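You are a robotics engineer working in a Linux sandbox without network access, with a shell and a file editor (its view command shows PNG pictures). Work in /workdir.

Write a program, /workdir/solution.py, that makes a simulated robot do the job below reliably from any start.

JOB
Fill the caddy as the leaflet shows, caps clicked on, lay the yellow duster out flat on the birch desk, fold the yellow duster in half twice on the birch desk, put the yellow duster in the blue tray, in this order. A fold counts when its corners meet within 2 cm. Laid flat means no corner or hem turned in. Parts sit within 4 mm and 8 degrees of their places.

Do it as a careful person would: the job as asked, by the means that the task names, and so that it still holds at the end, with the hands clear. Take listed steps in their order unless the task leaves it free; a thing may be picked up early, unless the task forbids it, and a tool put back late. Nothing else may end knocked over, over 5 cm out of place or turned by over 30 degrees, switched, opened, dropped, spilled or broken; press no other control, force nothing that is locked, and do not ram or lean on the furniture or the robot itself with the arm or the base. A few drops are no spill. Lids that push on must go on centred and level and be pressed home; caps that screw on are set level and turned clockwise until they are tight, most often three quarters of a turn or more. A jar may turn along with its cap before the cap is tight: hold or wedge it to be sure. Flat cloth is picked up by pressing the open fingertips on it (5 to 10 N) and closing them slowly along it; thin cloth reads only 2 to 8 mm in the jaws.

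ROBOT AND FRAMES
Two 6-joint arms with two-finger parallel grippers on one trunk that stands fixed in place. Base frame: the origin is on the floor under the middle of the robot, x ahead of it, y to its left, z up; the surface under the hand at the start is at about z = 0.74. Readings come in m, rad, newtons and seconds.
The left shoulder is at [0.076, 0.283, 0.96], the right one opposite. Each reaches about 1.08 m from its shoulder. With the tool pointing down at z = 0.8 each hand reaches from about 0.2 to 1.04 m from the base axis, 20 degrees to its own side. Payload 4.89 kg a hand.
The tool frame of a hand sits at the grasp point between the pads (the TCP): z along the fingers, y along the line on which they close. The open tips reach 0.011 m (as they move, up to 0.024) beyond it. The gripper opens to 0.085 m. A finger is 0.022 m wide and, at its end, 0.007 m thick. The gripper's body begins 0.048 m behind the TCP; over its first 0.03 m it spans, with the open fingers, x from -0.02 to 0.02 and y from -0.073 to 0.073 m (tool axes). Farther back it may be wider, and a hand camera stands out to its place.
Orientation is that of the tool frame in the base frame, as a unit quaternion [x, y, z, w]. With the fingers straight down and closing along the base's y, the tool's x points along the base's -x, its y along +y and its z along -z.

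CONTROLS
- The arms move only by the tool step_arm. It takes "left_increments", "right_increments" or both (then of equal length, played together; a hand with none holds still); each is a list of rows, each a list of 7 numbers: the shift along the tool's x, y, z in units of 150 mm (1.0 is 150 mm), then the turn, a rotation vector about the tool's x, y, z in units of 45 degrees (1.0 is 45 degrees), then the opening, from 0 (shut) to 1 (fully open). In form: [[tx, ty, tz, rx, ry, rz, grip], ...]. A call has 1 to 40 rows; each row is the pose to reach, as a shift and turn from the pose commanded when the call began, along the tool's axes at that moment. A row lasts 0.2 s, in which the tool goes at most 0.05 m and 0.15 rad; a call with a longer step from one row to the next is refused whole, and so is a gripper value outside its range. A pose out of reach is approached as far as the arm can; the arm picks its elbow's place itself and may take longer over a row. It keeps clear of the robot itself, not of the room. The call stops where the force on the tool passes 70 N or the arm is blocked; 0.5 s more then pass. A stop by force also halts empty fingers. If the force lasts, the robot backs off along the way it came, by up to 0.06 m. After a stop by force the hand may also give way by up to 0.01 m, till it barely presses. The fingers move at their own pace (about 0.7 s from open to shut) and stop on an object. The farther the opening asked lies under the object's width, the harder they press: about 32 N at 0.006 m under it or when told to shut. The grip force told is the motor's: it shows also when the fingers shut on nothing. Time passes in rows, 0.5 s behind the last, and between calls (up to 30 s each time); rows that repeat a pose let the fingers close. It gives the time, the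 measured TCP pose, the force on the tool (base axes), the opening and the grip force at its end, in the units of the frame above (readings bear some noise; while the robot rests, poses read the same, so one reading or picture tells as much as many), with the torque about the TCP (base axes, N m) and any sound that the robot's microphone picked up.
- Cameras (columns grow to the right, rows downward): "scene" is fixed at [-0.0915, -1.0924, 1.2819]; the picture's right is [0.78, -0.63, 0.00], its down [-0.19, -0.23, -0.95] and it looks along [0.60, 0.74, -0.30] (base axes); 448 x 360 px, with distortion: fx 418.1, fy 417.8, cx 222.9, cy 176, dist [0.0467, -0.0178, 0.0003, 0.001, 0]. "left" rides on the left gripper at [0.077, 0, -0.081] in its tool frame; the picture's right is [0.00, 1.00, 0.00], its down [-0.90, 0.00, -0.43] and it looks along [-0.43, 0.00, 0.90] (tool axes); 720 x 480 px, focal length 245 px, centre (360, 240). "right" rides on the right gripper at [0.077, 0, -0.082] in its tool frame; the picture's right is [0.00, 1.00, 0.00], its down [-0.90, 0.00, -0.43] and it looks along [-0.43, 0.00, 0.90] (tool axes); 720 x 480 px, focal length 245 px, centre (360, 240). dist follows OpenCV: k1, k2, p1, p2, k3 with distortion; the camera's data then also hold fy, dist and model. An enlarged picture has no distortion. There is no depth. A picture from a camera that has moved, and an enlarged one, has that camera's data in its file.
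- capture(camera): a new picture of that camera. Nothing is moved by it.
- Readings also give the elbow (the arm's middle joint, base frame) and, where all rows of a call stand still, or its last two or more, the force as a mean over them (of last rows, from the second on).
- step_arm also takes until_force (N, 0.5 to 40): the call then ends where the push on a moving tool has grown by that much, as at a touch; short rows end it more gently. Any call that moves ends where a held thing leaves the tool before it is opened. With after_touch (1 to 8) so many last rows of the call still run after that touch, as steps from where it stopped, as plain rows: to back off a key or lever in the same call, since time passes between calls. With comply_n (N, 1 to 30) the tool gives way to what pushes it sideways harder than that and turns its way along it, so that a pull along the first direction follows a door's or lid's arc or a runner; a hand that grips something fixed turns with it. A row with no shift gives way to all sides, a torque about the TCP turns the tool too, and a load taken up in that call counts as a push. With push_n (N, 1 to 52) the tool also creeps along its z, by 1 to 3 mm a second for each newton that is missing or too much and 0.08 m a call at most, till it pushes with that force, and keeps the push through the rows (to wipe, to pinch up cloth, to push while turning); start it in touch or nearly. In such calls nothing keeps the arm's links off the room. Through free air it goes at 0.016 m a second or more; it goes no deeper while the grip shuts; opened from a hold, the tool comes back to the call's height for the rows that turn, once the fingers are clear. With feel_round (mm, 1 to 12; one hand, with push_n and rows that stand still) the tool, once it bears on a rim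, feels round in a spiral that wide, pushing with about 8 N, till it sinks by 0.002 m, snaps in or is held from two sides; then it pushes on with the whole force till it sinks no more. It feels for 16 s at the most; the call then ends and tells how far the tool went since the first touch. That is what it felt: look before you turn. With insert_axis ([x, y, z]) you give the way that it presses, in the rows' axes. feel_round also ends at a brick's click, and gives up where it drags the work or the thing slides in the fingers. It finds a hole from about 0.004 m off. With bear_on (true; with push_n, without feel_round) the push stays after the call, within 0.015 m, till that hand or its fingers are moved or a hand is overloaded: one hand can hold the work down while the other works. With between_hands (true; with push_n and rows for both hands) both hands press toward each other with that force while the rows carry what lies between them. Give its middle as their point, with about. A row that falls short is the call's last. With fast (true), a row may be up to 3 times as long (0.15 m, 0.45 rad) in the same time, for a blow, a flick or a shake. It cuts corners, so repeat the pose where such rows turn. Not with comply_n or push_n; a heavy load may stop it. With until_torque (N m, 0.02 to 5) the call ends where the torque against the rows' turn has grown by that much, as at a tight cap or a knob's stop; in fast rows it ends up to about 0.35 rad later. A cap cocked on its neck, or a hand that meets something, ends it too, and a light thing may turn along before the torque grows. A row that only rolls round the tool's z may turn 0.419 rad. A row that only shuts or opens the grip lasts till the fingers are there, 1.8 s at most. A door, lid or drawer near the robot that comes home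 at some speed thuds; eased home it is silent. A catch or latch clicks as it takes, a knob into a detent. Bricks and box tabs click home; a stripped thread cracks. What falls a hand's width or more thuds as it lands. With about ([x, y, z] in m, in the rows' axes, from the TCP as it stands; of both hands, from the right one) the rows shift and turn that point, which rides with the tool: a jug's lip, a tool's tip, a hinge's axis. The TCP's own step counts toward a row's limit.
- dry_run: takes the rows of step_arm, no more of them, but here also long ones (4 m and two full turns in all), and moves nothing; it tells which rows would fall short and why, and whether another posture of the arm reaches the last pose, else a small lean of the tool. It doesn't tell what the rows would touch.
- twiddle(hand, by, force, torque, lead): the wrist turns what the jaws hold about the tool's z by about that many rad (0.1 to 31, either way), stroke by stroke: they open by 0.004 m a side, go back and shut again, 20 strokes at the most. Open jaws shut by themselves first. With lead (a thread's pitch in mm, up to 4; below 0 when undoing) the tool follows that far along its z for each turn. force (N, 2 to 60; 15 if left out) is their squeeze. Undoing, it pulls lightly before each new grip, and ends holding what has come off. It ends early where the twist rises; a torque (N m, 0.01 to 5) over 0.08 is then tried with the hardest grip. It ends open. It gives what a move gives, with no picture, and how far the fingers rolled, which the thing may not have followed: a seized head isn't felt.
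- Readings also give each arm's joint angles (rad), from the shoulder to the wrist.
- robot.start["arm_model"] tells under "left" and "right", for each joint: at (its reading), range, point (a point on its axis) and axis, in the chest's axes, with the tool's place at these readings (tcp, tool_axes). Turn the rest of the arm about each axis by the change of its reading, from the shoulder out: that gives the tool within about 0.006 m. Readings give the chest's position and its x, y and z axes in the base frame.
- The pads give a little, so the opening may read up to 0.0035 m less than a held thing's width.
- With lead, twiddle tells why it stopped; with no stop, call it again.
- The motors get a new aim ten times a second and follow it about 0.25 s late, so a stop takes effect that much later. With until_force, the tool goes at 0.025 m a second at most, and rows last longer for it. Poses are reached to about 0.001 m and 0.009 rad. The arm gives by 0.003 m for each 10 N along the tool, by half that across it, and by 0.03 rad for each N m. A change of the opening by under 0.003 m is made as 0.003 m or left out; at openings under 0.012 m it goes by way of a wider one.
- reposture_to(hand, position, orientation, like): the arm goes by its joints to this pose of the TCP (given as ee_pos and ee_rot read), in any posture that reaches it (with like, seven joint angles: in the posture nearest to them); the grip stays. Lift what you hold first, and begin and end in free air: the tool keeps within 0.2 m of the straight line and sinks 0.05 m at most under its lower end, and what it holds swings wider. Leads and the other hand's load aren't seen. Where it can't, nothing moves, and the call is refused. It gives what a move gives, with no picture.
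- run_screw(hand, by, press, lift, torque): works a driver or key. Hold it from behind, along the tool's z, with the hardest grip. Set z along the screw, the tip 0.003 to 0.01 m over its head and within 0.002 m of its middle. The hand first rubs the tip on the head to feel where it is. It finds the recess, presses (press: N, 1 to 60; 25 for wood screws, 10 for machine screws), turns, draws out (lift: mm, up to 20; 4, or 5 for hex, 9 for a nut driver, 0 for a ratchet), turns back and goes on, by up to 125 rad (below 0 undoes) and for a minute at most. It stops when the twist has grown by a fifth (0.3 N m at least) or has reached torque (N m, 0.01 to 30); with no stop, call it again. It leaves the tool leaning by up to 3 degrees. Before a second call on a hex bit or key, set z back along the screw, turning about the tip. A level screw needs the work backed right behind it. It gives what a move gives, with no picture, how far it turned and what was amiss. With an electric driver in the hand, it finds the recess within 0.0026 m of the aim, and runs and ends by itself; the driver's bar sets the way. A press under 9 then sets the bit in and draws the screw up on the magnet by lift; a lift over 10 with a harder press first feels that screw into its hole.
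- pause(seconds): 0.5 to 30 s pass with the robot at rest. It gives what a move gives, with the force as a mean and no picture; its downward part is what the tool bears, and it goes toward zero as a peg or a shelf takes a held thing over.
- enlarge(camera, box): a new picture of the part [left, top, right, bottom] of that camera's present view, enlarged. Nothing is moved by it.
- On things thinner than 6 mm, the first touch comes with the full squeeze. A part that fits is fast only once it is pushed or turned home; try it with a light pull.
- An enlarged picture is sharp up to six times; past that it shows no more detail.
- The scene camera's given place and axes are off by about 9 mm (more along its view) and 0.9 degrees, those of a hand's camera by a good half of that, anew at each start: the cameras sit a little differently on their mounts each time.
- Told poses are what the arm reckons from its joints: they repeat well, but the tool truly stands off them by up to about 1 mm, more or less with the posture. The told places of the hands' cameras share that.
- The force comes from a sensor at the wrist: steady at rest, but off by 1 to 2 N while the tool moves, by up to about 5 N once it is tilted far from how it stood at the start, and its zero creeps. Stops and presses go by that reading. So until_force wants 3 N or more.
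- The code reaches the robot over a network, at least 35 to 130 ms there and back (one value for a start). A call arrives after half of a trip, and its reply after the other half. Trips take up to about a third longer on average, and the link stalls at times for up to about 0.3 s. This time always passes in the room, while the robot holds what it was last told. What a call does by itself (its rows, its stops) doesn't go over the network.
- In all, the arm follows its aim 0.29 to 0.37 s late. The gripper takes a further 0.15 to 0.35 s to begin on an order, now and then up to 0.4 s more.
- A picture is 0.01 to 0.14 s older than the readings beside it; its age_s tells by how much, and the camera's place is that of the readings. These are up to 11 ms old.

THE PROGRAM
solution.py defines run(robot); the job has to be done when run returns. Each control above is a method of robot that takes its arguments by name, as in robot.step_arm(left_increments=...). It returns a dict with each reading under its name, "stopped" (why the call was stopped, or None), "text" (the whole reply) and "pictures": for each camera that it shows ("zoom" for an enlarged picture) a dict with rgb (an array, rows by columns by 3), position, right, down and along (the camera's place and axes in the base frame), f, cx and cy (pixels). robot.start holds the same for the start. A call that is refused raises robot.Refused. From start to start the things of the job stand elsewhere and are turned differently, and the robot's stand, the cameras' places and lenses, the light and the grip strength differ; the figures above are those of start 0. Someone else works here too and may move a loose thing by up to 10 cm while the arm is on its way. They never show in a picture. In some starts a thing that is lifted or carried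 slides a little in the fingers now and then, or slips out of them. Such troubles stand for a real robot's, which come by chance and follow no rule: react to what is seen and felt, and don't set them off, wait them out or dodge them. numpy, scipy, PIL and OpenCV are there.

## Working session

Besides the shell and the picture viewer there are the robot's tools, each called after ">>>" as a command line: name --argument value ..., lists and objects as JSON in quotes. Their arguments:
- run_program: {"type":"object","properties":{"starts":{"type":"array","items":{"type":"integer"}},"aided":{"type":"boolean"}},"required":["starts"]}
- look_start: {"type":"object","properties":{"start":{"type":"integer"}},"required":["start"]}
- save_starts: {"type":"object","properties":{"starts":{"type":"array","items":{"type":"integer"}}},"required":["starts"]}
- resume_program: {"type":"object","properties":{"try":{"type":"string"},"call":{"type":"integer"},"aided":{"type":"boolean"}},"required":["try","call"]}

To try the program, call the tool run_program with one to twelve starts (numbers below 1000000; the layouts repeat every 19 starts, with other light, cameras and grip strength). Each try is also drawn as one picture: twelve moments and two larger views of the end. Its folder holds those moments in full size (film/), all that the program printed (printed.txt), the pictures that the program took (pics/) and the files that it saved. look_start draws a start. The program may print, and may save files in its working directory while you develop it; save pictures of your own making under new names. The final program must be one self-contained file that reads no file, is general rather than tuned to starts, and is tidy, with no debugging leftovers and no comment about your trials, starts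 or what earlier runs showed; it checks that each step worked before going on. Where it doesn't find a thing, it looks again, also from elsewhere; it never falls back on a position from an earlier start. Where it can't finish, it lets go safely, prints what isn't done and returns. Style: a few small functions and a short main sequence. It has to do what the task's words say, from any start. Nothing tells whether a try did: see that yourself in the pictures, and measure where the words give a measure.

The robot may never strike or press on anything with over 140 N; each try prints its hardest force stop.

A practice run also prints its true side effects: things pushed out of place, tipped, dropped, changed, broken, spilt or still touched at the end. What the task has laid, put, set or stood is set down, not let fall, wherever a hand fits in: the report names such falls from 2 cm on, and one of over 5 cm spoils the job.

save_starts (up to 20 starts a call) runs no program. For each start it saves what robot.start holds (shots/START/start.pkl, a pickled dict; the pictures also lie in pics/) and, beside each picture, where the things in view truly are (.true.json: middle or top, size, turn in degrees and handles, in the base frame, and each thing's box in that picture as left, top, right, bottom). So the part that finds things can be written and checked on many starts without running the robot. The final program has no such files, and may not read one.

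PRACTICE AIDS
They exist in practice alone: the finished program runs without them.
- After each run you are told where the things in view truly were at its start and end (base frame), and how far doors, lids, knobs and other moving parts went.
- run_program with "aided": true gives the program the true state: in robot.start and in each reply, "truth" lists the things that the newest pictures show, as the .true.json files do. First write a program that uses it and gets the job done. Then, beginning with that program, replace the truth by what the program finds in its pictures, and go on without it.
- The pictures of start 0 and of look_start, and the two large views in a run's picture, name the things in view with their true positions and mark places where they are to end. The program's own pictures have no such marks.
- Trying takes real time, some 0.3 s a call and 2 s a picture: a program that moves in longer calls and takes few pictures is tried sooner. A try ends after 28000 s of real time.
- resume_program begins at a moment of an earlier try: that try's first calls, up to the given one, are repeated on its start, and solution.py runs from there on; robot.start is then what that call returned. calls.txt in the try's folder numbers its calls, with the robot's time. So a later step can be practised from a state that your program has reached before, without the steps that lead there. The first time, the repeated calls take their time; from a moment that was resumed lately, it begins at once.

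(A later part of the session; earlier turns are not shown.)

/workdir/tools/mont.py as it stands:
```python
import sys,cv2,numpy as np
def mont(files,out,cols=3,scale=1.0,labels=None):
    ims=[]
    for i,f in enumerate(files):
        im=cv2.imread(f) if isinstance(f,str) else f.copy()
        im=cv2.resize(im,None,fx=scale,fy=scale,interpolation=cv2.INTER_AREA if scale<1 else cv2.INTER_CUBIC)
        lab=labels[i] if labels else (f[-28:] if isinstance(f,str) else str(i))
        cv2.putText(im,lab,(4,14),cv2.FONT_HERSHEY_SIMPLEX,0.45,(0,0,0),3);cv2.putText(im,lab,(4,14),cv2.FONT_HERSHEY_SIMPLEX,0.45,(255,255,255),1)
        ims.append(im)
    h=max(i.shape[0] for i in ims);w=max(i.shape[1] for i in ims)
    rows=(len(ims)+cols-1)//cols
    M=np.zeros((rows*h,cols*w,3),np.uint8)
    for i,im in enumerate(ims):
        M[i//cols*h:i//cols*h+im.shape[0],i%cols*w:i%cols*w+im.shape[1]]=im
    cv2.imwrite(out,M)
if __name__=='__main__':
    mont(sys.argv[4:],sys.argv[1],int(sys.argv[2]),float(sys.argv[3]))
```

```bash
cd /workdir; cat src/g_cloth.py; cat src/x2.py; cat src/x3.py
```

```text
# ---------------------------------------------------------------- the duster

SIDE = 0.35
PINCH = 0.04
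INSET = 0.033
TOUCH = DESK + 0.026


@dataclass
class Tip:
    """A point of the duster's outline that juts out, and the straight edges that leave it."""
    place: np.ndarray
    inward: np.ndarray
    angle: float
    edges: list
    corner: float = 0.0


@dataclass
class Grip:
    place: np.ndarray
    inward: np.ndarray


@dataclass
class Lane:
    """The clear strip of desk on which the duster is worked, and the things that stand beside it."""
    middle: np.ndarray
    half: float
    things: list

    def admits(self, hand, hand_pose):
        return (abs(hand_pose[Y] - self.middle[Y]) < self.half - 0.02 and hand_pose[X] > 0.46
                and reaches(hand, but(hand_pose, z=0.84)) and clearance(hand_pose, self.things) > 0.005)


def outline_of(view, colour, z):
    """The outline of the largest patch of this colour, anticlockwise, with a point every 2 mm."""
    mask = cv2.morphologyEx(view.mask(colour).astype(np.uint8), cv2.MORPH_CLOSE, np.ones((5, 5)))
    contours = cv2.findContours(mask, cv2.RETR_EXTERNAL, cv2.CHAIN_APPROX_NONE)[0]
    if not contours:
        return None
    points = view.on_plane(max(contours, key=cv2.contourArea)[:, 0] + 0.5, z)
    points = ndimage.gaussian_filter1d(points, 1.0, axis=0, mode="wrap")[::1 if area(points) > 0 else -1]
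    closed = np.vstack([points, points[:1]])
    along = np.r_[0, np.cumsum(norm(np.diff(closed, axis=0)))]
    return np.transpose([np.interp(np.arange(0, along[-1], 0.002), along, column) for column in closed.T])


def area(outline):
    return cv2.contourArea(outline[:, :2].astype(np.float32), True)


def straight_run(points):
    """How far the points go on nearly straight from the first: the index of the last of them."""
    for count in range(6, len(points) // 2):
        chord = points[count] - points[0]
        if abs(np.cross(unit(chord), points[:count] - points[0])[:, 2]).max() > 0.003 + 0.03 * norm(chord):
            break
    return int(((points[:count] - points[0]) @ unit(points[count * 2 // 3] - points[0])).argmax())


def tips_of(outline):
    ahead, behind = (unit(np.roll(outline, k, 0) - outline) for k in (-14, 14))
    angles = np.arctan2(np.cross(ahead, behind)[:, 2], (ahead * behind).sum(1)) % (2 * np.pi)
    tips = []
    for k in np.flatnonzero((angles == ndimage.minimum_filter1d(angles, 21, mode="wrap")) & (angles < 2.6)):
        ways = np.roll(outline, -k, 0), np.roll(outline, -k - 1, 0)[::-1]
        edges = [way[:straight_run(way) + 1] for way in ways]
        first, second = (unit(edge[min(len(edge) - 1, 25)] - edge[min(len(edge) - 2, 3)]) for edge in edges)
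        angle = np.arccos(first @ second)
        corner = np.exp(-((angle - np.pi / 2) / 0.2) ** 2) * min(1, min(map(len, edges)) / 30)
        tips.append(Tip(outline[k], unit(ahead[k] + behind[k]), angle, edges, corner))
    return tips


def pairs_of(tips):
    """Pairs of grips, the most promising first: the two ends of a hem, a corner and its hem, a corner and any tip."""
    pairs = []
    for tip in tips:
        first = Grip(tip.place + INSET * tip.inward, tip.inward)
        for edge, sense in zip(tip.edges, (1, -1)):
            end = min(tips, key=lambda other: norm(other.place - edge[-1]))
            if norm(end.place - edge[-1]) < 0.025:
                edge = edge[:norm(edge - end.place).argmin() + 1]
            length, along = norm(edge[-1] - edge[0]), unit(edge[-1] - edge[max(0, len(edge) - 30)])
            across = sense * np.cross(UP, along)
            if abs(length - SIDE) < 0.025 and end.angle < 2.0:
                inward = unit(unit(across - along) + end.inward)
                pairs.append((2 * tip.corner + end.corner + 0.5, "hem", first, Grip(edge[-1] + INSET * inward, inward)))
            elif 0.17 < length < SIDE:
                pairs.append((2 * tip.corner + length, "part", first, Grip(edge[-1] - 0.015 * along + 0.028 * across, across)))
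        for other in tips:
            if 0.2 < norm(other.place - tip.place) < 0.42:
                diagonal = unit(other.place - tip.place) @ tip.inward > 0.985
                pairs.append((1.5 * tip.corner - 0.4 - 0.5 * diagonal, "any", first, Grip(other.place + INSET * other.inward, other.inward)))
    return sorted(pairs, key=lambda pair: -pair[0])


def slant(poses):
    """The angle from the y axis to the line between the two hands."""
    return wrap(heading(poses["left"] - poses["right"]) - np.pi / 2)


def swung(poses, middle, z, yaw, width=None, lean=0.0):
    """The two hands moved as one, so that the line between them has this middle, height and slant."""
    half = (width or norm((poses["left"] - poses["right"])[:2])) / 2 * towards(yaw + np.pi / 2)
    return {hand: pose(np.r_[middle[:2], z] + SIDES[hand] * half, p[YAW] + yaw - slant(poses), p[GAP], (0, -lean))
            for hand, p in poses.items()}


def apart(poses):
    """The gap between the two hands and their cameras, seen from above."""
    left, right = ([p[:3], p[:3] + 0.065 * attitude(p).apply([1, 0, 0])] for p in poses.values())
    return min(norm((a - b)[:2]) for a in left for b in right) - 0.125


def under_forearm(hand, place, other):
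    """Whether a hand at `other` would stand in the way of the arm that reaches to `place`."""
    forward, offset = unit((place - (0.06, 0.42 * SIDES[hand], 0)) * (1, 1, 0)), other - place
    return offset @ forward < 0.08 and -SIDES[hand] * np.cross(forward, offset)[2] < 0.11 + 0.05 * (offset @ forward < -0.05)


def hands_for(lane, first, second, end_slant):
    """Poses of the two hands at two grips, from which they can swing to `end_slant`, and their grips; None if there are none."""
    options = []
    for grips in ((first, second), (second, first)):
        turn, choices = wrap(heading(grips[0].place - grips[1].place) - np.pi / 2), []
        for hand, grip, other in zip(SIDES, grips, grips[::-1]):
            yaws = (heading(grip.inward) + np.pi / 2) % np.pi + np.pi * np.arange(-2, 2)
            choices.append([p for y in yaws if lane.admits(hand, p := pose((*grip.place[:2], TOUCH + 0.003), y, PINCH))
                            and abs(y + end_slant - turn + SIDES[hand] * 0.45) < 2.65 and not under_forearm(hand, grip.place, other.place)])
        for left in choices[0]:
            for right in choices[1]:
                poses = {"left": left, "right": right}
                if abs(turn) < 1.75 and apart(poses) > 0:
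                    worth = min(apart(poses), 0.06) - 0.1 * abs(turn) - 0.003 * (abs(left[YAW]) + abs(right[YAW]))
                    options.append((worth, poses, dict(zip(SIDES, grips))))
    return max(options, key=lambda option: option[0])[1:] if options else None


def together(arms, steps, **options):
    return arms.move(**{hand: [step[hand] for step in steps] for hand in steps[0]}, **options)


def pinch(arms, poses, shifts, least=0.0011, push=8):
    """Press the open fingertips on the cloth and close them slowly, each hand shifting by its shift. True if all hold."""
    together(arms, [{hand: but(p, z=0.89) for hand, p in poses.items()}])
    for attempt in range(3):
        if not together(arms, [{h: but(p, z=0.8) for h, p in poses.items()}, poses]):
            return False
        start = {hand: arms.aim[hand] for hand in poses}
        together(arms, [{h: but(p, shifts[h] * p[GAP] / 2 * part, gap=p[GAP] * (1 - part)) for h, p in start.items()}
                        for part in (0, 0, *np.linspace(0, 1, 9), 1)], push_n=push)
        together(arms, [{hand: but(arms.aim[hand], 0.006 * UP) for hand in poses}])
        log('PINCH', attempt, [(h[0], arms.now[h + '_opening'], arms.now[h + '_grasp_force']) for h in poses])  # dev
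        poses = {h: but(p, 0.006 * shifts[h], gap=p[GAP] + 0.008) for h, p in poses.items() if arms.now[h + "_opening"] < least}
        if not poses:
            return True
    return False


def let_go(arms, hands, sweeps=None, gap=PINCH):
    """Open just over the cloth, stroke the pinched pleat out along the sweep, and rise."""
    here = {hand: arms.aim[hand] for hand in hands}
    sweeps = sweeps or {hand: np.zeros(3) for hand in hands}
    together(arms, [{h: but(p, sweeps[h] * part, gap=gap * min(1, 3.4 * part)) for h, p in here.items()}
                    for part in (0.1, 0.2, 0.3, 0.5, 0.75, 1)] + [{h: but(p, sweeps[h], z=0.89, gap=gap) for h, p in here.items()}])


def look_down(arms, middle):
    together(arms, [{hand: but(arms.aim[hand], z=max(arms.aim[hand][Z], 0.89)) for hand in SIDES},
                    {"left": pose((middle[X] - 0.02, middle[Y], 1.14)), "right": pose((0.5, middle[Y] - 0.4, 1.0), gap=PINCH)}])
    return arms.look([135, 0, 585, 300])


def find_lane(arms, things):
    """The widest clear strip of desk that both hands reach."""
    look_down(arms, (0.64, 0.05))
    across = np.arange(-0.35, 0.45, 0.004)
    grid = np.stack(np.meshgrid(across, np.arange(0.47, 0.82, 0.004), [DESK], indexing="ij"), -1)[:, :, 0, [1, 0, 2]]
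    blocked = ndimage.binary_opening(arms.look().shows("clutter", grid) == 1, np.ones((3, 3))).any(1)
    room = ndimage.distance_transform_edt(np.r_[False, ~blocked[1:-1], False]) * 0.004
    best = np.argmax(np.where(abs(across - 0.05) < 0.2, room, 0))
    log('lane', round(across[best], 3), room[best])  # dev
    return Lane(np.array([0.65, across[best], DESK]), room[best], things)


def trail_out(arms, lane, outline):
    """Lift the duster by one tip and trail it over the desk, so that its lowest corner comes to lie alone."""
    tips = sorted(tips_of(outline), key=lambda tip: 0.2 * tip.angle - tip.corner - 0.3 * RANDOM.random())
    grips = [Grip(tip.place + INSET * tip.inward, tip.inward) for tip in tips] + [Grip(outline.mean(0), towards(0))]
    for hand in SIDES:
        for grip in grips:
            for yaw in heading(grip.inward) % np.pi + np.array([-0.5, 0.5, -1.5]) * np.pi:
                if lane.admits(hand, start := pose((*grip.place[:2], TOUCH + 0.004), yaw, PINCH)):
                    if hand == "right":
                        arms.move(left=[pose((0.5, 0.5, 1.1))])
                    if pinch(arms, {hand: start}, {hand: grip.inward}):
                        way = (0.34, -0.11, 1.16), (0.34, -0.11, 1.05), (0.65, -0.1, 0.81), (0.8, 0.12, TOUCH + 0.012)
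                        arms.move(**{hand: [but(arms.aim[hand], z=0.92)] + [
                            pose((x, lane.middle[Y] + SIDES[hand] * y, z), 0.0, 0.0) for x, y, z in way]})
                    let_go(arms, [hand])
                    return towards(0.9 * SIDES[hand])
    raise Trouble("the duster lies where no hand can take it")


def spread(arms, lane, poses, grips, kind, side):
    """Lift the duster by two grips, let it hang free and draw it out over the desk. Gives the way it was drawn."""
    if not pinch(arms, poses, {hand: grip.inward for hand, grip in grips.items()}):
        return let_go(arms, SIDES)
    held = dict(arms.aim)
    centre, turn = (held["left"] + held["right"])[:2] / 2, slant(held)
    homeward = kind == "hem" and sum(grip.inward for grip in grips.values()) @ towards(turn) > 0
    top = np.array([0.84 if homeward else 0.35, lane.middle[Y] - 0.05 * side])
    together(arms, [swung(held, centre, 0.82, turn)] + [
        swung(held, centre + (top - centre) * part, 0.84 + 0.29 * min(1, 1.4 * part), turn * (1 - part), lean=0.75 * part * homeward)
        for part in (0.25, 0.5, 0.75, 1, 1, 1)])
    width = norm(arms.aim["left"][:2] - arms.aim["right"][:2])
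    if kind == "any":
        together(arms, [swung(held, top, 1.13, 0, min(0.44, width + 0.12))], step=0.004, until_force=3)
        width = norm(arms.aim["left"][:2] - arms.aim["right"][:2]) - 0.006
    log('HANG', kind, homeward, round(width, 3), [(arms.now[h + '_opening'], arms.now[h + '_grasp_force'], arms.now[h + '_contact_force']) for h in SIDES], true('yellow duster') and true('yellow duster')['own_corners'])  # dev
    yaw = side * max(0.3, np.arccos(min(1, 0.29 / width)))
    drawn = towards(yaw + np.pi * homeward)
    end = lane.middle + (np.sign(drawn[X]) * (SIDE / 2 - 0.022 - abs(np.sin(yaw)) * width / 3), 0, 0)
    together(arms, [swung(held, top, 1.09, 0, width, 0.75 * homeward), swung(held, end - 0.1 * drawn, 0.82, yaw, width),
                    swung(held, end, TOUCH + 0.005, yaw, width)])
    let_go(arms, SIDES, {hand: 0.03 * unit(SIDES[hand] * towards(yaw + np.pi / 2) * abs(grip.inward @ towards(turn + np.pi / 2))
                                           + drawn * abs(grip.inward @ towards(turn))) for hand, grip in grips.items()})
    return drawn


def corners_of(outline):
    """The corners of a four-sided outline, where the lines of its sides cross, and how far the outline stays from each."""
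    rough = cv2.boxPoints(cv2.minAreaRect(outline[:, :2].astype(np.float32)))
    marks = np.sort([norm(outline[:, :2] - corner).argmin() for corner in rough])
    lines = []
    for start, end in zip(marks, np.r_[marks[1:], marks[0] + len(outline)]):
        side = outline[np.linspace(start, end, 41)[3:-3].astype(int) % len(outline), :2]
        normal = np.linalg.svd(side - side.mean(0))[2][1]
        lines.append(np.r_[normal, -normal @ side.mean(0)])
    crossings = np.cross(np.roll(lines, 1, 0), lines)
    corners = np.c_[crossings[:, :2] / (crossings[:, 2:] + 1e-9), np.full(4, outline[0, Z])]
    return corners, norm(outline[:, None] - corners).min(0)


def is_sheet(outline, length, width, slack):
    """Whether the outline is that of a rectangle of this size with its corners out."""
    corners, missing = corners_of(outline)
    sides = norm(corners - np.roll(corners, 1, 0))
    sides = np.roll(sides, -sides.argmax())
    log('sheet', r3(sides), r3(missing), round(area(outline) / length / width, 3), r3(corners[:, :2]))  # dev
    return (abs(sides - (length, width) * 2).max() < slack and missing.max() < slack
            and abs(area(outline) / (length * width) - 1) < slack / width)


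def see_cloth(arms, lane):
    for shift in ((0, 0, 0), (-0.1, 0.2, 0), (-0.1, -0.2, 0)):
        view = look_down(arms, lane.middle + shift)
        outline = outline_of(view, "yellow", DESK + 0.003)
        d = true('yellow duster'); SEEN[0] += 1; snap(view, f'look{SEEN[0]}'); log('LOOK', SEEN[0], 'call', CALLS[0], 't', arms.now['t'], d and (d['lies_open'], d['top_z'], d['own_corners']))  # dev
        if outline is not None:
            return outline
    raise Trouble("the duster wasn't found")


def lay_flat(arms, lane):
    """Spread the duster again and again till it lies open. Gives its outline."""
    drawn = None
    for attempt in range(9):
        outline = see_cloth(arms, lane)
        if is_sheet(outline, SIDE, SIDE, 0.014):
            return outline
        tips, plan = tips_of(outline), None
        log('  tips', [(r3(t.place[:2]), round(np.degrees(t.angle)), round(t.corner, 2)) for t in tips])  # dev
        if drawn is not None and tips:
            min(tips, key=lambda tip: tip.place @ drawn).corner += 0.4
            for worth, kind, first, second in pairs_of(tips):
                side = 0 if kind == "hem" else np.sign((first.place - second.place)[Y])
                if worth > 0.3 and (plan := hands_for(lane, first, second, 0.4 * side)):
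                    log('  pair', round(worth, 2), kind, r3(first.place[:2]), r3(second.place[:2]))  # dev
                    break
        drawn = spread(arms, lane, *plan, kind, side) if plan else trail_out(arms, lane, outline)
    raise Trouble("the duster didn't come to lie flat")


def fold(arms, lane, corners, k, end_slant, least):
    """Pinch the middles of sides k and k + 2, lift the duster so that its halves hang together, and draw it down."""
    middles, sides = (corners + np.roll(corners, 1, 0)) / 2, corners - np.roll(corners, 1, 0)
    crease = unit(middles[k + 2] - middles[k])
    grips = [Grip(middles[j] + sense * 0.013 * crease, unit(sides[j])) for j, sense in ((k, 1), (k + 2, -1))]
    if not (plan := hands_for(lane, *grips, end_slant)):
        return
    if pinch(arms, plan[0], {hand: np.zeros(3) for hand in SIDES}, least):
        held, drawn = dict(arms.aim), towards(end_slant)
        centre, width = (held["left"] + held["right"])[:3] / 2, norm((held["left"] - held["right"])[:2]) - 0.004
        end, start = lane.middle + 0.08 * drawn, lane.middle - (0.17 if end_slant else 0.29) * drawn
        together(arms, [swung(held, centre + (start - centre) * part, 0.97, slant(held) + (end_slant - slant(held)) * part, width)
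                        for part in (0, 0.25, 0.5, 0.75, 1, 1, 1)], step=0.03)
        log('HANG', [(arms.now[h + '_opening'], arms.now[h + '_grasp_force'], arms.now[h + '_contact_force']) for h in SIDES], true('yellow duster') and true('yellow duster')['own_corners'])  # dev
        way = [(start, 0.935), (start + 0.07 * drawn, 0.91)] if end_slant else [(start, 0.88), (end - 0.2 * drawn, 0.86)]
        together(arms, [swung(held, place, z, end_slant, width) for place, z in way + [(end - 0.05 * drawn, 0.8), (end, TOUCH + 0.008)]], step=0.03)
        log('LAID', true('yellow duster') and true('yellow duster')['own_corners'])  # dev
    let_go(arms, SIDES, gap=0.02)


def see_tray(arms, lane):
    """The tray's middle, and the direction of its axis that is nearest to straight ahead."""
    together(arms, [{"left": pose((0.6, lane.middle[Y] - 0.12, 1.14)), "right": pose((0.3, -0.65, 1.05), gap=PINCH)}])
    outline = outline_of(arms.look([0, 0, 450, 300]), "blue", DESK + 0.02)
    middle, size, angle = cv2.minAreaRect(outline[:, :2].astype(np.float32))
    log('TRAY', r3(middle), r3(size), angle, true('blue tray'))  # dev
    return np.r_[middle, DESK], towards(wrap(4 * np.radians(angle)) / 4)


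def stow(arms, lane, corners):
    """Pinch the folded duster by its last crease and draw it over the rim into the tray."""
    tray, drawn = see_tray(arms, lane)
    middles = (corners + np.roll(corners, 1, 0)) / 2
    crease = max(middles, key=lambda middle: middle[X])
    inward = unit(corners.mean(0) - crease)
    arms.move(left=[pose((0.5, 0.5, 1.1))])
    start = pose((*(crease + 0.003 * inward)[:2], TOUCH + 0.006), wrap(heading(-inward)) + np.pi / 2, 0.034, 0.08 * np.cross(inward, UP))
    if pinch(arms, {"right": start}, {"right": inward}, 0.0025, 6):
        yaw = heading(drawn) + np.pi / 2
        way = (-0.17, 0.95), (-0.17, 0.95), (-0.17, 0.915), (-0.09, 0.9), (0.03, 0.81), (0.08, TOUCH + 0.014)
        arms.move(right=[but(arms.aim["right"], 0.06 * inward, z=0.86), but(arms.aim["right"], 0.08 * inward, z=0.95)]
                  + [pose((*(tray + along * drawn)[:2], z), yaw, 0.0) for along, z in way[:2]], step=0.03)
        log('HANG', arms.now['right_opening'], true('yellow duster') and true('yellow duster')['own_corners'])  # dev
        arms.move(right=[pose((*(tray + along * drawn)[:2], z), yaw, 0.0) for along, z in way[2:]], step=0.025)
    let_go(arms, ["right"], gap=0.03)


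def run(robot):
    arms = Arms(Counted(robot)); park(arms)
    caddy = meet_caddy(arms); log('BIRCH', View.birch)
    lane = find_lane(arms, [caddy]); pickle.dump((View.mount, View.birch, lane.middle, lane.half), open('calib.pkl', 'wb'))
    outline = lay_flat(arms, lane); gaps('flat')
    c = corners_of(outline)[0]; fold(arms, lane, c, int(abs(c[1] - c[0])[X] > abs(c[0] - c[3])[X]), -1.35, 0.0011)
    outline = see_cloth(arms, lane); log(is_sheet(outline, SIDE, SIDE / 2, 0.014)); gaps('one')
    c = corners_of(outline)[0]; fold(arms, lane, c, int(abs(c[1] - c[0])[X] > abs(c[0] - c[3])[X]), 0, 0.0011)
    outline = see_cloth(arms, lane); log(is_sheet(outline, SIDE / 2, SIDE / 2, 0.014)); gaps('two')
    stow(arms, lane, corners_of(outline)[0])
    see_tray(arms, lane); gaps('tray'); v = arms.look([0, 0, 450, 300]); SEEN[0] += 1; snap(v, f'look{SEEN[0]}')
    log(is_sheet(outline_of(v, 'yellow', DESK + 0.008), SIDE / 2, SIDE / 2, 0.014))
def run(robot):
    arms = Arms(Counted(robot)); park(arms)
    try:
        bench = Bench(meet_caddy(arms), {}, {}, []); compare('first', bench.caddy); log('MOUNT', View.mount.tolist(), View.birch.tolist())
        survey(arms, bench)
        fill_caddy(arms, bench)
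    except Trouble as trouble:
        log('TROUBLE', trouble)
    except Exception:
        import traceback; log(traceback.format_exc())
```

```bash
cd /workdir; cat src/e_survey.py src/f_caddy.py; cat tools/build.sh tools/looks.py tools/brief.sh
```

```text
# ---------------------------------------------------------------- filling the caddy

WIDE = [150, 0, 570, 280]


def park(arms, y=-0.4):
    arms.move(right=[but(arms.aim["right"], z=max(arms.aim["right"][Z], 0.85)), pose((0.5, y, 1.05))])


def circle(arms, middle, turn=0.0):
    """Three views from high up, of the desk round `middle`."""
    views = []
    for yaw in (1.4 + turn, turn, turn - 1.4):
        place = np.r_[middle[:2], 1.11] - 0.05 * towards(yaw)
        arms.move(left=[but(arms.aim["left"], z=max(arms.aim["left"][Z], 0.95)), pose(place, yaw)])
        views.append(arms.look(WIDE))
    return views


def meet_caddy(arms):
    """Learn the desk's colour, find the caddy and, on it, how the camera sits on the hand."""
    for middle in ((0.62, 0.35), (0.62, 0.15), (0.6, 0.55), (0.66, 0.35)):
        arms.move(left=[pose((*middle, 1.12))])
        view = arms.look([120, 0, 600, 320])
        desk = view.colours_at(np.c_[RANDOM.uniform((0.47, 0.0), (0.85, 0.55), (3000, 2)), np.full(3000, DESK)])
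        View.birch = np.median(desk[(desk[:, 0] > 1.05 * desk[:, 2]) & (desk[:, 2] > 0.5 * desk[:, 1])], axis=0)
        caddy = find_caddy(view, (0.02, 0.02, 0.02, 0, 0, 0.2))
        if caddy:
            views = []
            for z, yaw in ((1.04, 1.3), (0.92, 1.6), (0.92, 0.0), (0.92, -1.6), (1.04, -1.3)):
                arms.move(left=[pose((*caddy.middle[:2], z), yaw)] * 2)
                views.append(arms.look_at(caddy.middle, 0.21))
            if caddy := calibrate(views):
                return caddy
    raise Trouble("the caddy wasn't found")


def explain(views, things):
    for view in views:
        for thing in things:
            if isinstance(thing, Caddy):
                view.explain(thing.hull(0.006), ("dark", "brown"))
            else:
                view.explain(thing.hull(0.002), {*thing.solid.paints, "dark"} - {None})


def survey(arms, bench, attempt=0):
    """Find all parts that are not yet in the caddy; each attempt looks from elsewhere."""
    views = bench.views = circle(arms, ((0.59, 0.41), (0.57, 0.3), (0.6, 0.52), (0.66, 0.4))[attempt], 0.4 * (attempt % 2))
    bench.loose.clear()
    explain(views, bench.things())
    for solid in (BLOWER, MISTER, TUBE, BRUSH, BLUE_CAP, GREEN_CAP):
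        if solid not in bench.placed and (part := find_part(solid, views, bench.things())):
            bench.loose[solid] = part
            explain(views, [part])
            compare('survey', part)  # dev


BOARD = DESK + 0.006
FLOOR = DESK + 0.005
CARRY = 0.88
GRIPS = {MISTER: 0.058, TUBE: 0.055, BRUSH: 0.058, BLOWER: 0.055, BLUE_CAP: 0.017, GREEN_CAP: 0.014}
SEATS = {BLUE_CAP: (MISTER, 0.082, 0.094), GREEN_CAP: (TUBE, 0.072, 0.081)}
ORDER = MISTER, TUBE, BLUE_CAP, GREEN_CAP, BRUSH, BLOWER
SPINS = np.linspace(-np.pi, np.pi, 36, endpoint=False)


@dataclass
class Bench:
    """Where the caddy and its parts were last seen."""
    caddy: Caddy
    loose: dict
    placed: dict
    views: list

    def things(self, *but_for):
        return [self.caddy] + [part for solid, part in {**self.loose, **self.placed}.items() if solid not in but_for]


@dataclass
class Fingers:
    """The fingers, as something that hides what lies behind it."""
    hand_pose: np.ndarray

    def holds(self, points):
        x, y, z = np.moveaxis((points - self.hand_pose[:3]) @ attitude(self.hand_pose).as_matrix(), -1, 0)
        return (abs(x) < 0.014) & (abs(y) > self.hand_pose[GAP] / 2 - 0.002) & (z < 0.026)


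def tipping(start, end):
    """The least rotation that takes one direction to the other."""
    normal = np.cross(start, end) + (1e-9, 0, 0)
    return Rotation.from_rotvec(unit(normal) * np.arctan2(norm(normal), start @ end))


def holding(held, foot, axis, spin, gap):
    """The hand's pose at which a part, given in the tool's frame, has this foot and axis."""
    turn = tipping(UP, axis) * Rotation.from_rotvec(UP * spin) * tipping(FINGERS_DOWN.apply(held.axis), UP) * FINGERS_DOWN
    return pose_of(foot - turn.apply(held.foot), turn, gap)


def carried(hand_pose, held):
    return Part(held.solid, hand_pose[:3] + attitude(hand_pose).apply(held.foot), attitude(hand_pose).apply(held.axis))


def in_hand(hand_pose, part):
    back = attitude(hand_pose).inv()
    return Part(part.solid, back.apply(part.foot - hand_pose[:3]), back.apply(part.axis))


def backed(hand_pose, by):
    return but(hand_pose, -by * attitude(hand_pose).apply(UP))


def lifted(hand_pose, z):
    return but(hand_pose, z=max(hand_pose[Z], z))


def room(hand_pose, things, ground):
    """How clear the hand is, up to 12 mm, of the things and the ground, here and on its way in."""
    if norm(hand_pose[3:5]) > 1.0 or not reaches("left", hand_pose) or not reaches("left", but(hand_pose, z=0.96)):
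        return -1.0
    balls = hand_shape(hand_pose[GAP])
    above = (hand_pose[Z] + attitude(hand_pose).apply(balls[:, :3])[:, Z] - balls[:, 3]).min() - ground
    return min(0.012, 3 * (above - 0.001), *(clearance(backed(hand_pose, by), things) for by in (0, 0.03, 0.06)))


def plan_grasp(part, things):
    """The best pose to take a part at, such that the hand can then hold it upright or, if it stands on its head, level."""
    solid, ground, options = part.solid, max(part.hull()[:, Z].min(), DESK), []
    gap = 2 * solid.radii.max() + 0.016
    level = GRIPS[solid] if part.tilt < 2.2 else solid.length - GRIPS[solid]
    leans = (0.0, 0.3, 0.55) if part.tilt < 0.5 else (0.4, 0.65, 0.9) if part.tilt < 2.2 else (2.25, 2.45)
    for lean in {*leans, *np.negative(leans)}:
        for depth in (0.012, 0.018) if part.tilt > 0.5 else (0.012,):
            axis = np.array([np.sin(lean), 0, -np.cos(lean)])
            held = Part(solid, depth * UP - level * axis, axis)
            for spin in SPINS:
                grasp = holding(held, part.foot, part.axis, spin, gap)
                uneven = abs(attitude(grasp).apply([0, 1, 0])[Z])
                if uneven < 0.3:
                    cost = 0.01 * abs(lean) + 0.004 * norm(grasp[3:5]) + 0.01 * uneven + 0.3 * depth + 0.0005 * abs(grasp[YAW])
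                    options.append((room(grasp, things, ground) - cost, grasp))
    worth, grasp = max(options, key=lambda option: option[0])
    log('grasp', solid.name, round(worth, 4), r3(grasp), round(room(grasp, things, ground), 4))  # dev
    return grasp if room(grasp, things, ground) > 0 else None


def plan_spin(held, foot, things, liked):
    """The spin about the upright at which the hand has most room to set the held part's foot there, and that room."""
    gap = 2 * held.solid.radii.max() + 0.012
    worths = [room(holding(held, foot, UP, spin, gap), things, DESK) - 0.002 * abs(wrap(spin - liked)) for spin in SPINS]
    return SPINS[np.argmax(worths)], max(worths)


def settled(part, views, others):
    """A part that is nearly upright stands on the desk or on the board."""
    if part.tilt > 0.13:
        return part
    foot = np.r_[part.middle[:2], BOARD if part.foot[Z] > DESK + 0.003 else DESK]
    return refine(Part(part.solid, foot, UP), views, others, (0.01, 0.01, 0, 0, 0, 0), (3, 2, 1))[0]


def walk_round(arms, middle, z, size):
    """Three views of what lies at `middle`, from all round."""
    views = []
    for yaw in np.array([2.0, 0, -2.0]) * (1 if arms.aim["left"][YAW] > 0 else -1):
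        arms.move(left=[lifted(arms.aim["left"], z), pose(np.r_[middle[:2], z] - 0.02 * towards(yaw), yaw)])
        views.append(arms.look_at(middle, size))
    return views


def look_closely(arms, bench, solid):
    """Look at a loose part from near by. Where it isn't there, search the desk again."""
    for attempt in range(5):
        if expected := bench.loose.get(solid):
            views = walk_round(arms, expected.middle, 0.92, 0.2)
            explain(views, bench.things(solid))
            if part := find_part(solid, views, bench.things(solid), expected):
                compare('close', part); keep(views, solid, bench)  # dev
                bench.loose[solid] = settled(part, views, bench.things(solid))
                compare('settled', bench.loose[solid])  # dev
                return bench.loose[solid]
        survey(arms, bench, attempt % 4)
    raise Trouble(f"the {solid.name} wasn't found")


def take(arms, bench, part):
    """Grasp a part and lift it. Gives it in the tool's frame, or None."""
    solid, grasp = part.solid, plan_grasp(part, bench.things(part.solid))
    if grasp is None:
        raise Trouble(f"there is no room to take the {solid.name}")
    over = backed(grasp, solid.length - GRIPS[solid] + 0.045)
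    arms.move(left=[lifted(arms.aim["left"], 0.92), lifted(over, 0.92), over, over])
    seen, rating = rated(part, [arms.look_at(part.middle, 0.15)], bench.things(solid), reaches=(2, 1))
    log('still', round(rating, 2), r3((seen.middle - part.middle) * 1e3, 1))  # dev
    if rating < 0.7:
        return None
    if not arms.move(left=[grasp], step=0.005, until_force=5):
        arms.move(left=[backed(arms.aim["left"], 0.004)])
    here = arms.aim["left"]
    if norm(here[:3] - grasp[:3]) < 0.009:
        arms.move(left=[but(here, gap=2 * solid.radius(GRIPS[solid]) + 0.004), but(here, gap=0.0), but(here, gap=0.0)])
        held = in_hand(arms.read("left"), part)
        if grips(arms, solid):
            arms.move(left=[but(here, 0.03 * UP, gap=0.0)], step=0.012)
            del bench.loose[solid]
            return Part(solid, held.foot * (1, 0, 1), unit(held.axis * (1, 0, 1)))
    arms.move(left=[but(here, gap=grasp[GAP]), but(here, gap=grasp[GAP]), over])
    return None


def grips(arms, solid):
    return arms.now["left_opening"] > 0.8 * solid.radius(GRIPS[solid])


def carry(arms, held, goal):
    """Carry the held part to high over the goal. False if it was lost on the way."""
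    start = arms.aim["left"]
    height = max(p[Z] + CARRY - carried(p, held).hull()[:, Z].min() for p in (start, goal))
    arms.move(left=[lifted(start, height), lifted(goal, height), lifted(goal, height)], step=0.035)
    return grips(arms, held.solid)


def lower(arms, goal, early):
    """Sink to the goal, the last part slowly and only till a touch. Gives the height that is left."""
    arms.move(left=[but(goal, early * UP)] * 2, step=0.02)
    arms.move(left=[but(goal, -0.004 * UP)], step=0.003, until_force=4)
    return arms.read("left")[Z] - goal[Z]


def release(arms, solid):
    eased = but(arms.aim["left"], z=arms.read("left")[Z] + 0.0005)
    opened = but(eased, gap=2 * solid.radii.max() + 0.012)
    away = backed(opened, solid.length - GRIPS[solid] + 0.03)
    arms.move(left=[eased, eased, opened, opened, away, lifted(away, 0.92)], step=0.03)


def free_spot(bench, held):
    """A bare place on the desk where the held part can be stood, and the hand's pose for it."""
    spots = np.stack(np.meshgrid(np.arange(0.5, 0.76, 0.02), np.arange(0.1, 0.7, 0.02), [DESK]), -1).reshape(-1, 3)
    ring = spots[:, None] + np.array([0.035 * towards(angle) for angle in SPINS[::4]] + [np.zeros(3)])
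    bare = np.max([view.shows("birch", ring) for view in bench.views], axis=0).min(1) == 1
    distances = np.min([thing.distance(spots + 0.02 * UP) for thing in bench.things()], axis=0)
    worths = np.minimum(distances, 0.1) - 0.1 * norm(spots - bench.caddy.middle) - ~bare
    for foot in spots[np.argsort(-worths)[:10]]:
        spin, worth = plan_spin(held, foot, bench.things(), 0.0)
        if worth > 0:
            break
    return holding(held, foot, UP, spin, 0.0)


def stand_up(arms, bench, held):
    """Stand the held part on the desk. One that is held on its head is laid on its side."""
    flank = np.cross(held.axis, (0, -np.sign(held.axis[X]), 0))
    goal = free_spot(bench, held if held.axis[Z] < 0 else Part(held.solid, held.middle - flank * held.solid.radii.max(), flank))
    log('spot', r3(goal))  # dev
    if carry(arms, held, goal):
        lower(arms, but(goal, -0.004 * UP), 0.03)
        bench.loose[held.solid] = carried(arms.aim["left"], held)
        release(arms, held.solid)


def home(bench, solid):
    """Where the part's foot belongs, and how deep that is under the rim that it has to pass."""
    if solid in SEATS:
        owner, seat, rim = SEATS[solid]
        return bench.placed[owner].at(seat), rim - seat
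    return np.r_[bench.caddy.at(HOLES[solid][0])[:2], FLOOR], CADDY_TOP - FLOOR


def track_caddy(bench, views, hiding=()):
    """Fit the caddy anew; what stands in it goes with it."""
    old, others = bench.caddy, [*bench.placed.values(), *bench.loose.values(), *hiding]
    new, met = refine(old, views, others, (0.01, 0.01, 0, 0, 0, 0.1), (5, 4, 3, 2, 1.2, 0.8))
    compare(f'tracked {met:.2f}', new)  # dev
    if met < 0.5:
        new = find_caddy(views[-1], (0.02, 0.02, 0, 0, 0, 0.2), hiding) or old
    turn = Rotation.from_rotvec(UP * (new.yaw - old.yaw))
    if norm(new.hull() - old.hull()).max() > 0.002:
        bench.placed = {s: Part(s, new.middle + turn.apply(p.foot - old.middle), turn.apply(p.axis)) for s, p in bench.placed.items()}
    bench.caddy = new


def fit_in(arms, bench, held):
    """Put the held part into its hole or, if it is a cap, press it on till it snaps. False if it is still in the hand."""
    solid = held.solid
    spin, _ = plan_spin(held, home(bench, solid)[0], bench.things(), bench.caddy.yaw + np.pi)
    if not carry(arms, held, holding(held, home(bench, solid)[0], UP, spin, 0.0)):
        return True
    here = arms.read("left")
    track_caddy(bench, [view := arms.look_at(bench.caddy.middle, 0.3)], [Fingers(here), carried(here, held)])
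    compare('reckoned', carried(here, held)); picture(view, 'hover', [bench.caddy, carried(here, held)], [Fingers(here)])  # dev
    foot, depth = home(bench, solid)
    goal = holding(held, foot, UP, spin, 0.0)
    arms.move(left=[lifted(goal, here[Z])])
    arms.snapped = False
    short = lower(arms, goal, depth + 0.02)
    log('SHORT', solid.name, round(1000 * short, 1))  # dev
    if short > depth - 0.002 and not arms.snapped:
        arms.move(left=[arms.aim["left"]] * 3, push_n=10, feel_round=4, insert_axis=attitude(goal).inv().apply(-UP).tolist())
        log('SHORT', solid.name, round(1000 * (arms.read('left')[Z] - goal[Z]), 1))  # dev
        if arms.read("left")[Z] - goal[Z] > short - 0.003 and not arms.snapped:
            return False
    for deeper in (0.009, 0.015):
        if solid in CAPS and not arms.snapped:
            arms.move(left=[but(arms.aim["left"], z=goal[Z] - deeper)], step=0.002, until_force=30)
            log('SHORT', solid.name, round(1000 * (arms.read('left')[Z] - goal[Z]), 1), arms.force('left'))  # dev
    bench.placed[solid] = Part(solid, foot, UP)
    release(arms, solid)
    return True


def check_caddy(arms, bench):
    """Look at the caddy from all round. What doesn't sit in its place counts as loose again."""
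    views = walk_round(arms, bench.caddy.middle + 0.04 * UP, 0.95, 0.22)
    track_caddy(bench, views)
    capped = [SEATS[cap][0] for cap in CAPS if cap in bench.placed]
    for solid in [solid for solid in ORDER if solid in bench.placed and solid not in capped]:
        part, rating = rated(bench.placed.pop(solid), views, bench.things(), slack=(0.004,) * 3 + (0.05,) * 3)
        foot = home(bench, solid)[0]
        compare(f'placed {rating:.2f} {r3((part.foot - foot) * 1e3, 1)}', part)  # dev
        if rating > 0.6 and norm(part.foot - foot) < 0.005 and part.tilt < 0.15:
            bench.placed[solid] = Part(solid, part.foot + part.axis * (foot[Z] - part.foot[Z]), part.axis)
        else:
            bench.loose[solid] = part
    picture(views[1], 'check', bench.things())  # dev


def fill_caddy(arms, bench):
    for attempt in range(14):
        in_the_way = [solid for solid, part in bench.loose.items() if bench.caddy.distance(part.hull()).min() < 0.01]
        waiting = [solid for solid in ORDER if solid not in bench.placed]
        if not waiting:
            return
        part = look_closely(arms, bench, (in_the_way + waiting)[0])
        if held := take(arms, bench, part):
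            if part.tilt > 0.5 or part.solid is not waiting[0] or not fit_in(arms, bench, held):
                stand_up(arms, bench, held)
            if part.tilt < 0.5 or in_the_way:
                check_caddy(arms, bench)
    raise Trouble("the caddy couldn't be filled")


#!/bin/bash
# usage: build.sh main.py
cd /workdir/src; cat a_head.py dev.py b_view.py c_models.py d_arms.py e_survey.py $(ls f_*.py g_*.py h_*.py 2>/dev/null) $1 > ../solution.py; python3 -m py_compile ../solution.py; python3 -m pyflakes ../solution.py 2>/dev/null
import sys,glob,cv2,numpy as np,re
sys.path.insert(0,'/workdir/tools')
from mont import mont
run=sys.argv[1]; n=int(sys.argv[2]); ims=[];labs=[]
for s in sys.argv[3:]:
    acts={}; k=-1
    for l in open(f'/workdir/runs/{run}_start{s}/log.txt'):
        if l.startswith('LOOK'): k=int(l.split()[1]); acts[k]=''
        elif l.startswith('HANG') and k>=0: acts[k]+=' '+l.split()[1][:4]+('H' if 'True' in l else '')
        elif l.startswith('PINCH') and k>=0 and l.split()[1]!='0': acts[k]+='r'
        elif 'stopped' in l and k>=0 and '!' not in acts[k]: acts[k]+='!'
    for k in range(n):
        im=cv2.imread(f'/workdir/runs/{run}_start{s}/look{k}.jpg')
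        ims.append(np.zeros((420,460,3),np.uint8) if im is None else im[40:460,130:590]); labs.append(f'{s}/{k}'+acts.get(k,''))
mont(ims,'/workdir/view/m.png',n,min(0.6,4.1/n),labs)
#!/bin/bash
# brief.sh RUN pattern starts...
r=$1; pat=$2; shift; shift
for s in "$@"; do echo "== $s"; grep -E "$pat" /workdir/runs/${r}_start$s/log.txt | sed -E 's/\[0\.[0-9]*, -?0\.[0-9]*, 0\.[0-9]*\] \[/[/; s/CMP //; s/, /,/g; s/mister bottle/M/; s/swab tube/T/; s/mister cap/bc/; s/tube cap/gc/; s/air blower/Bl/; s/^  #([0-9]+) .*(heard[^]]*).*/#\1 \2/' | cut -c1-${W:-110} | paste -sd'|'; done
```

```bash
cd /workdir; python tools/looks.py 015 9 0 1 2 4 7 8 2>/dev/null; ls view
```

```text
a.png
b.png
m.png
```

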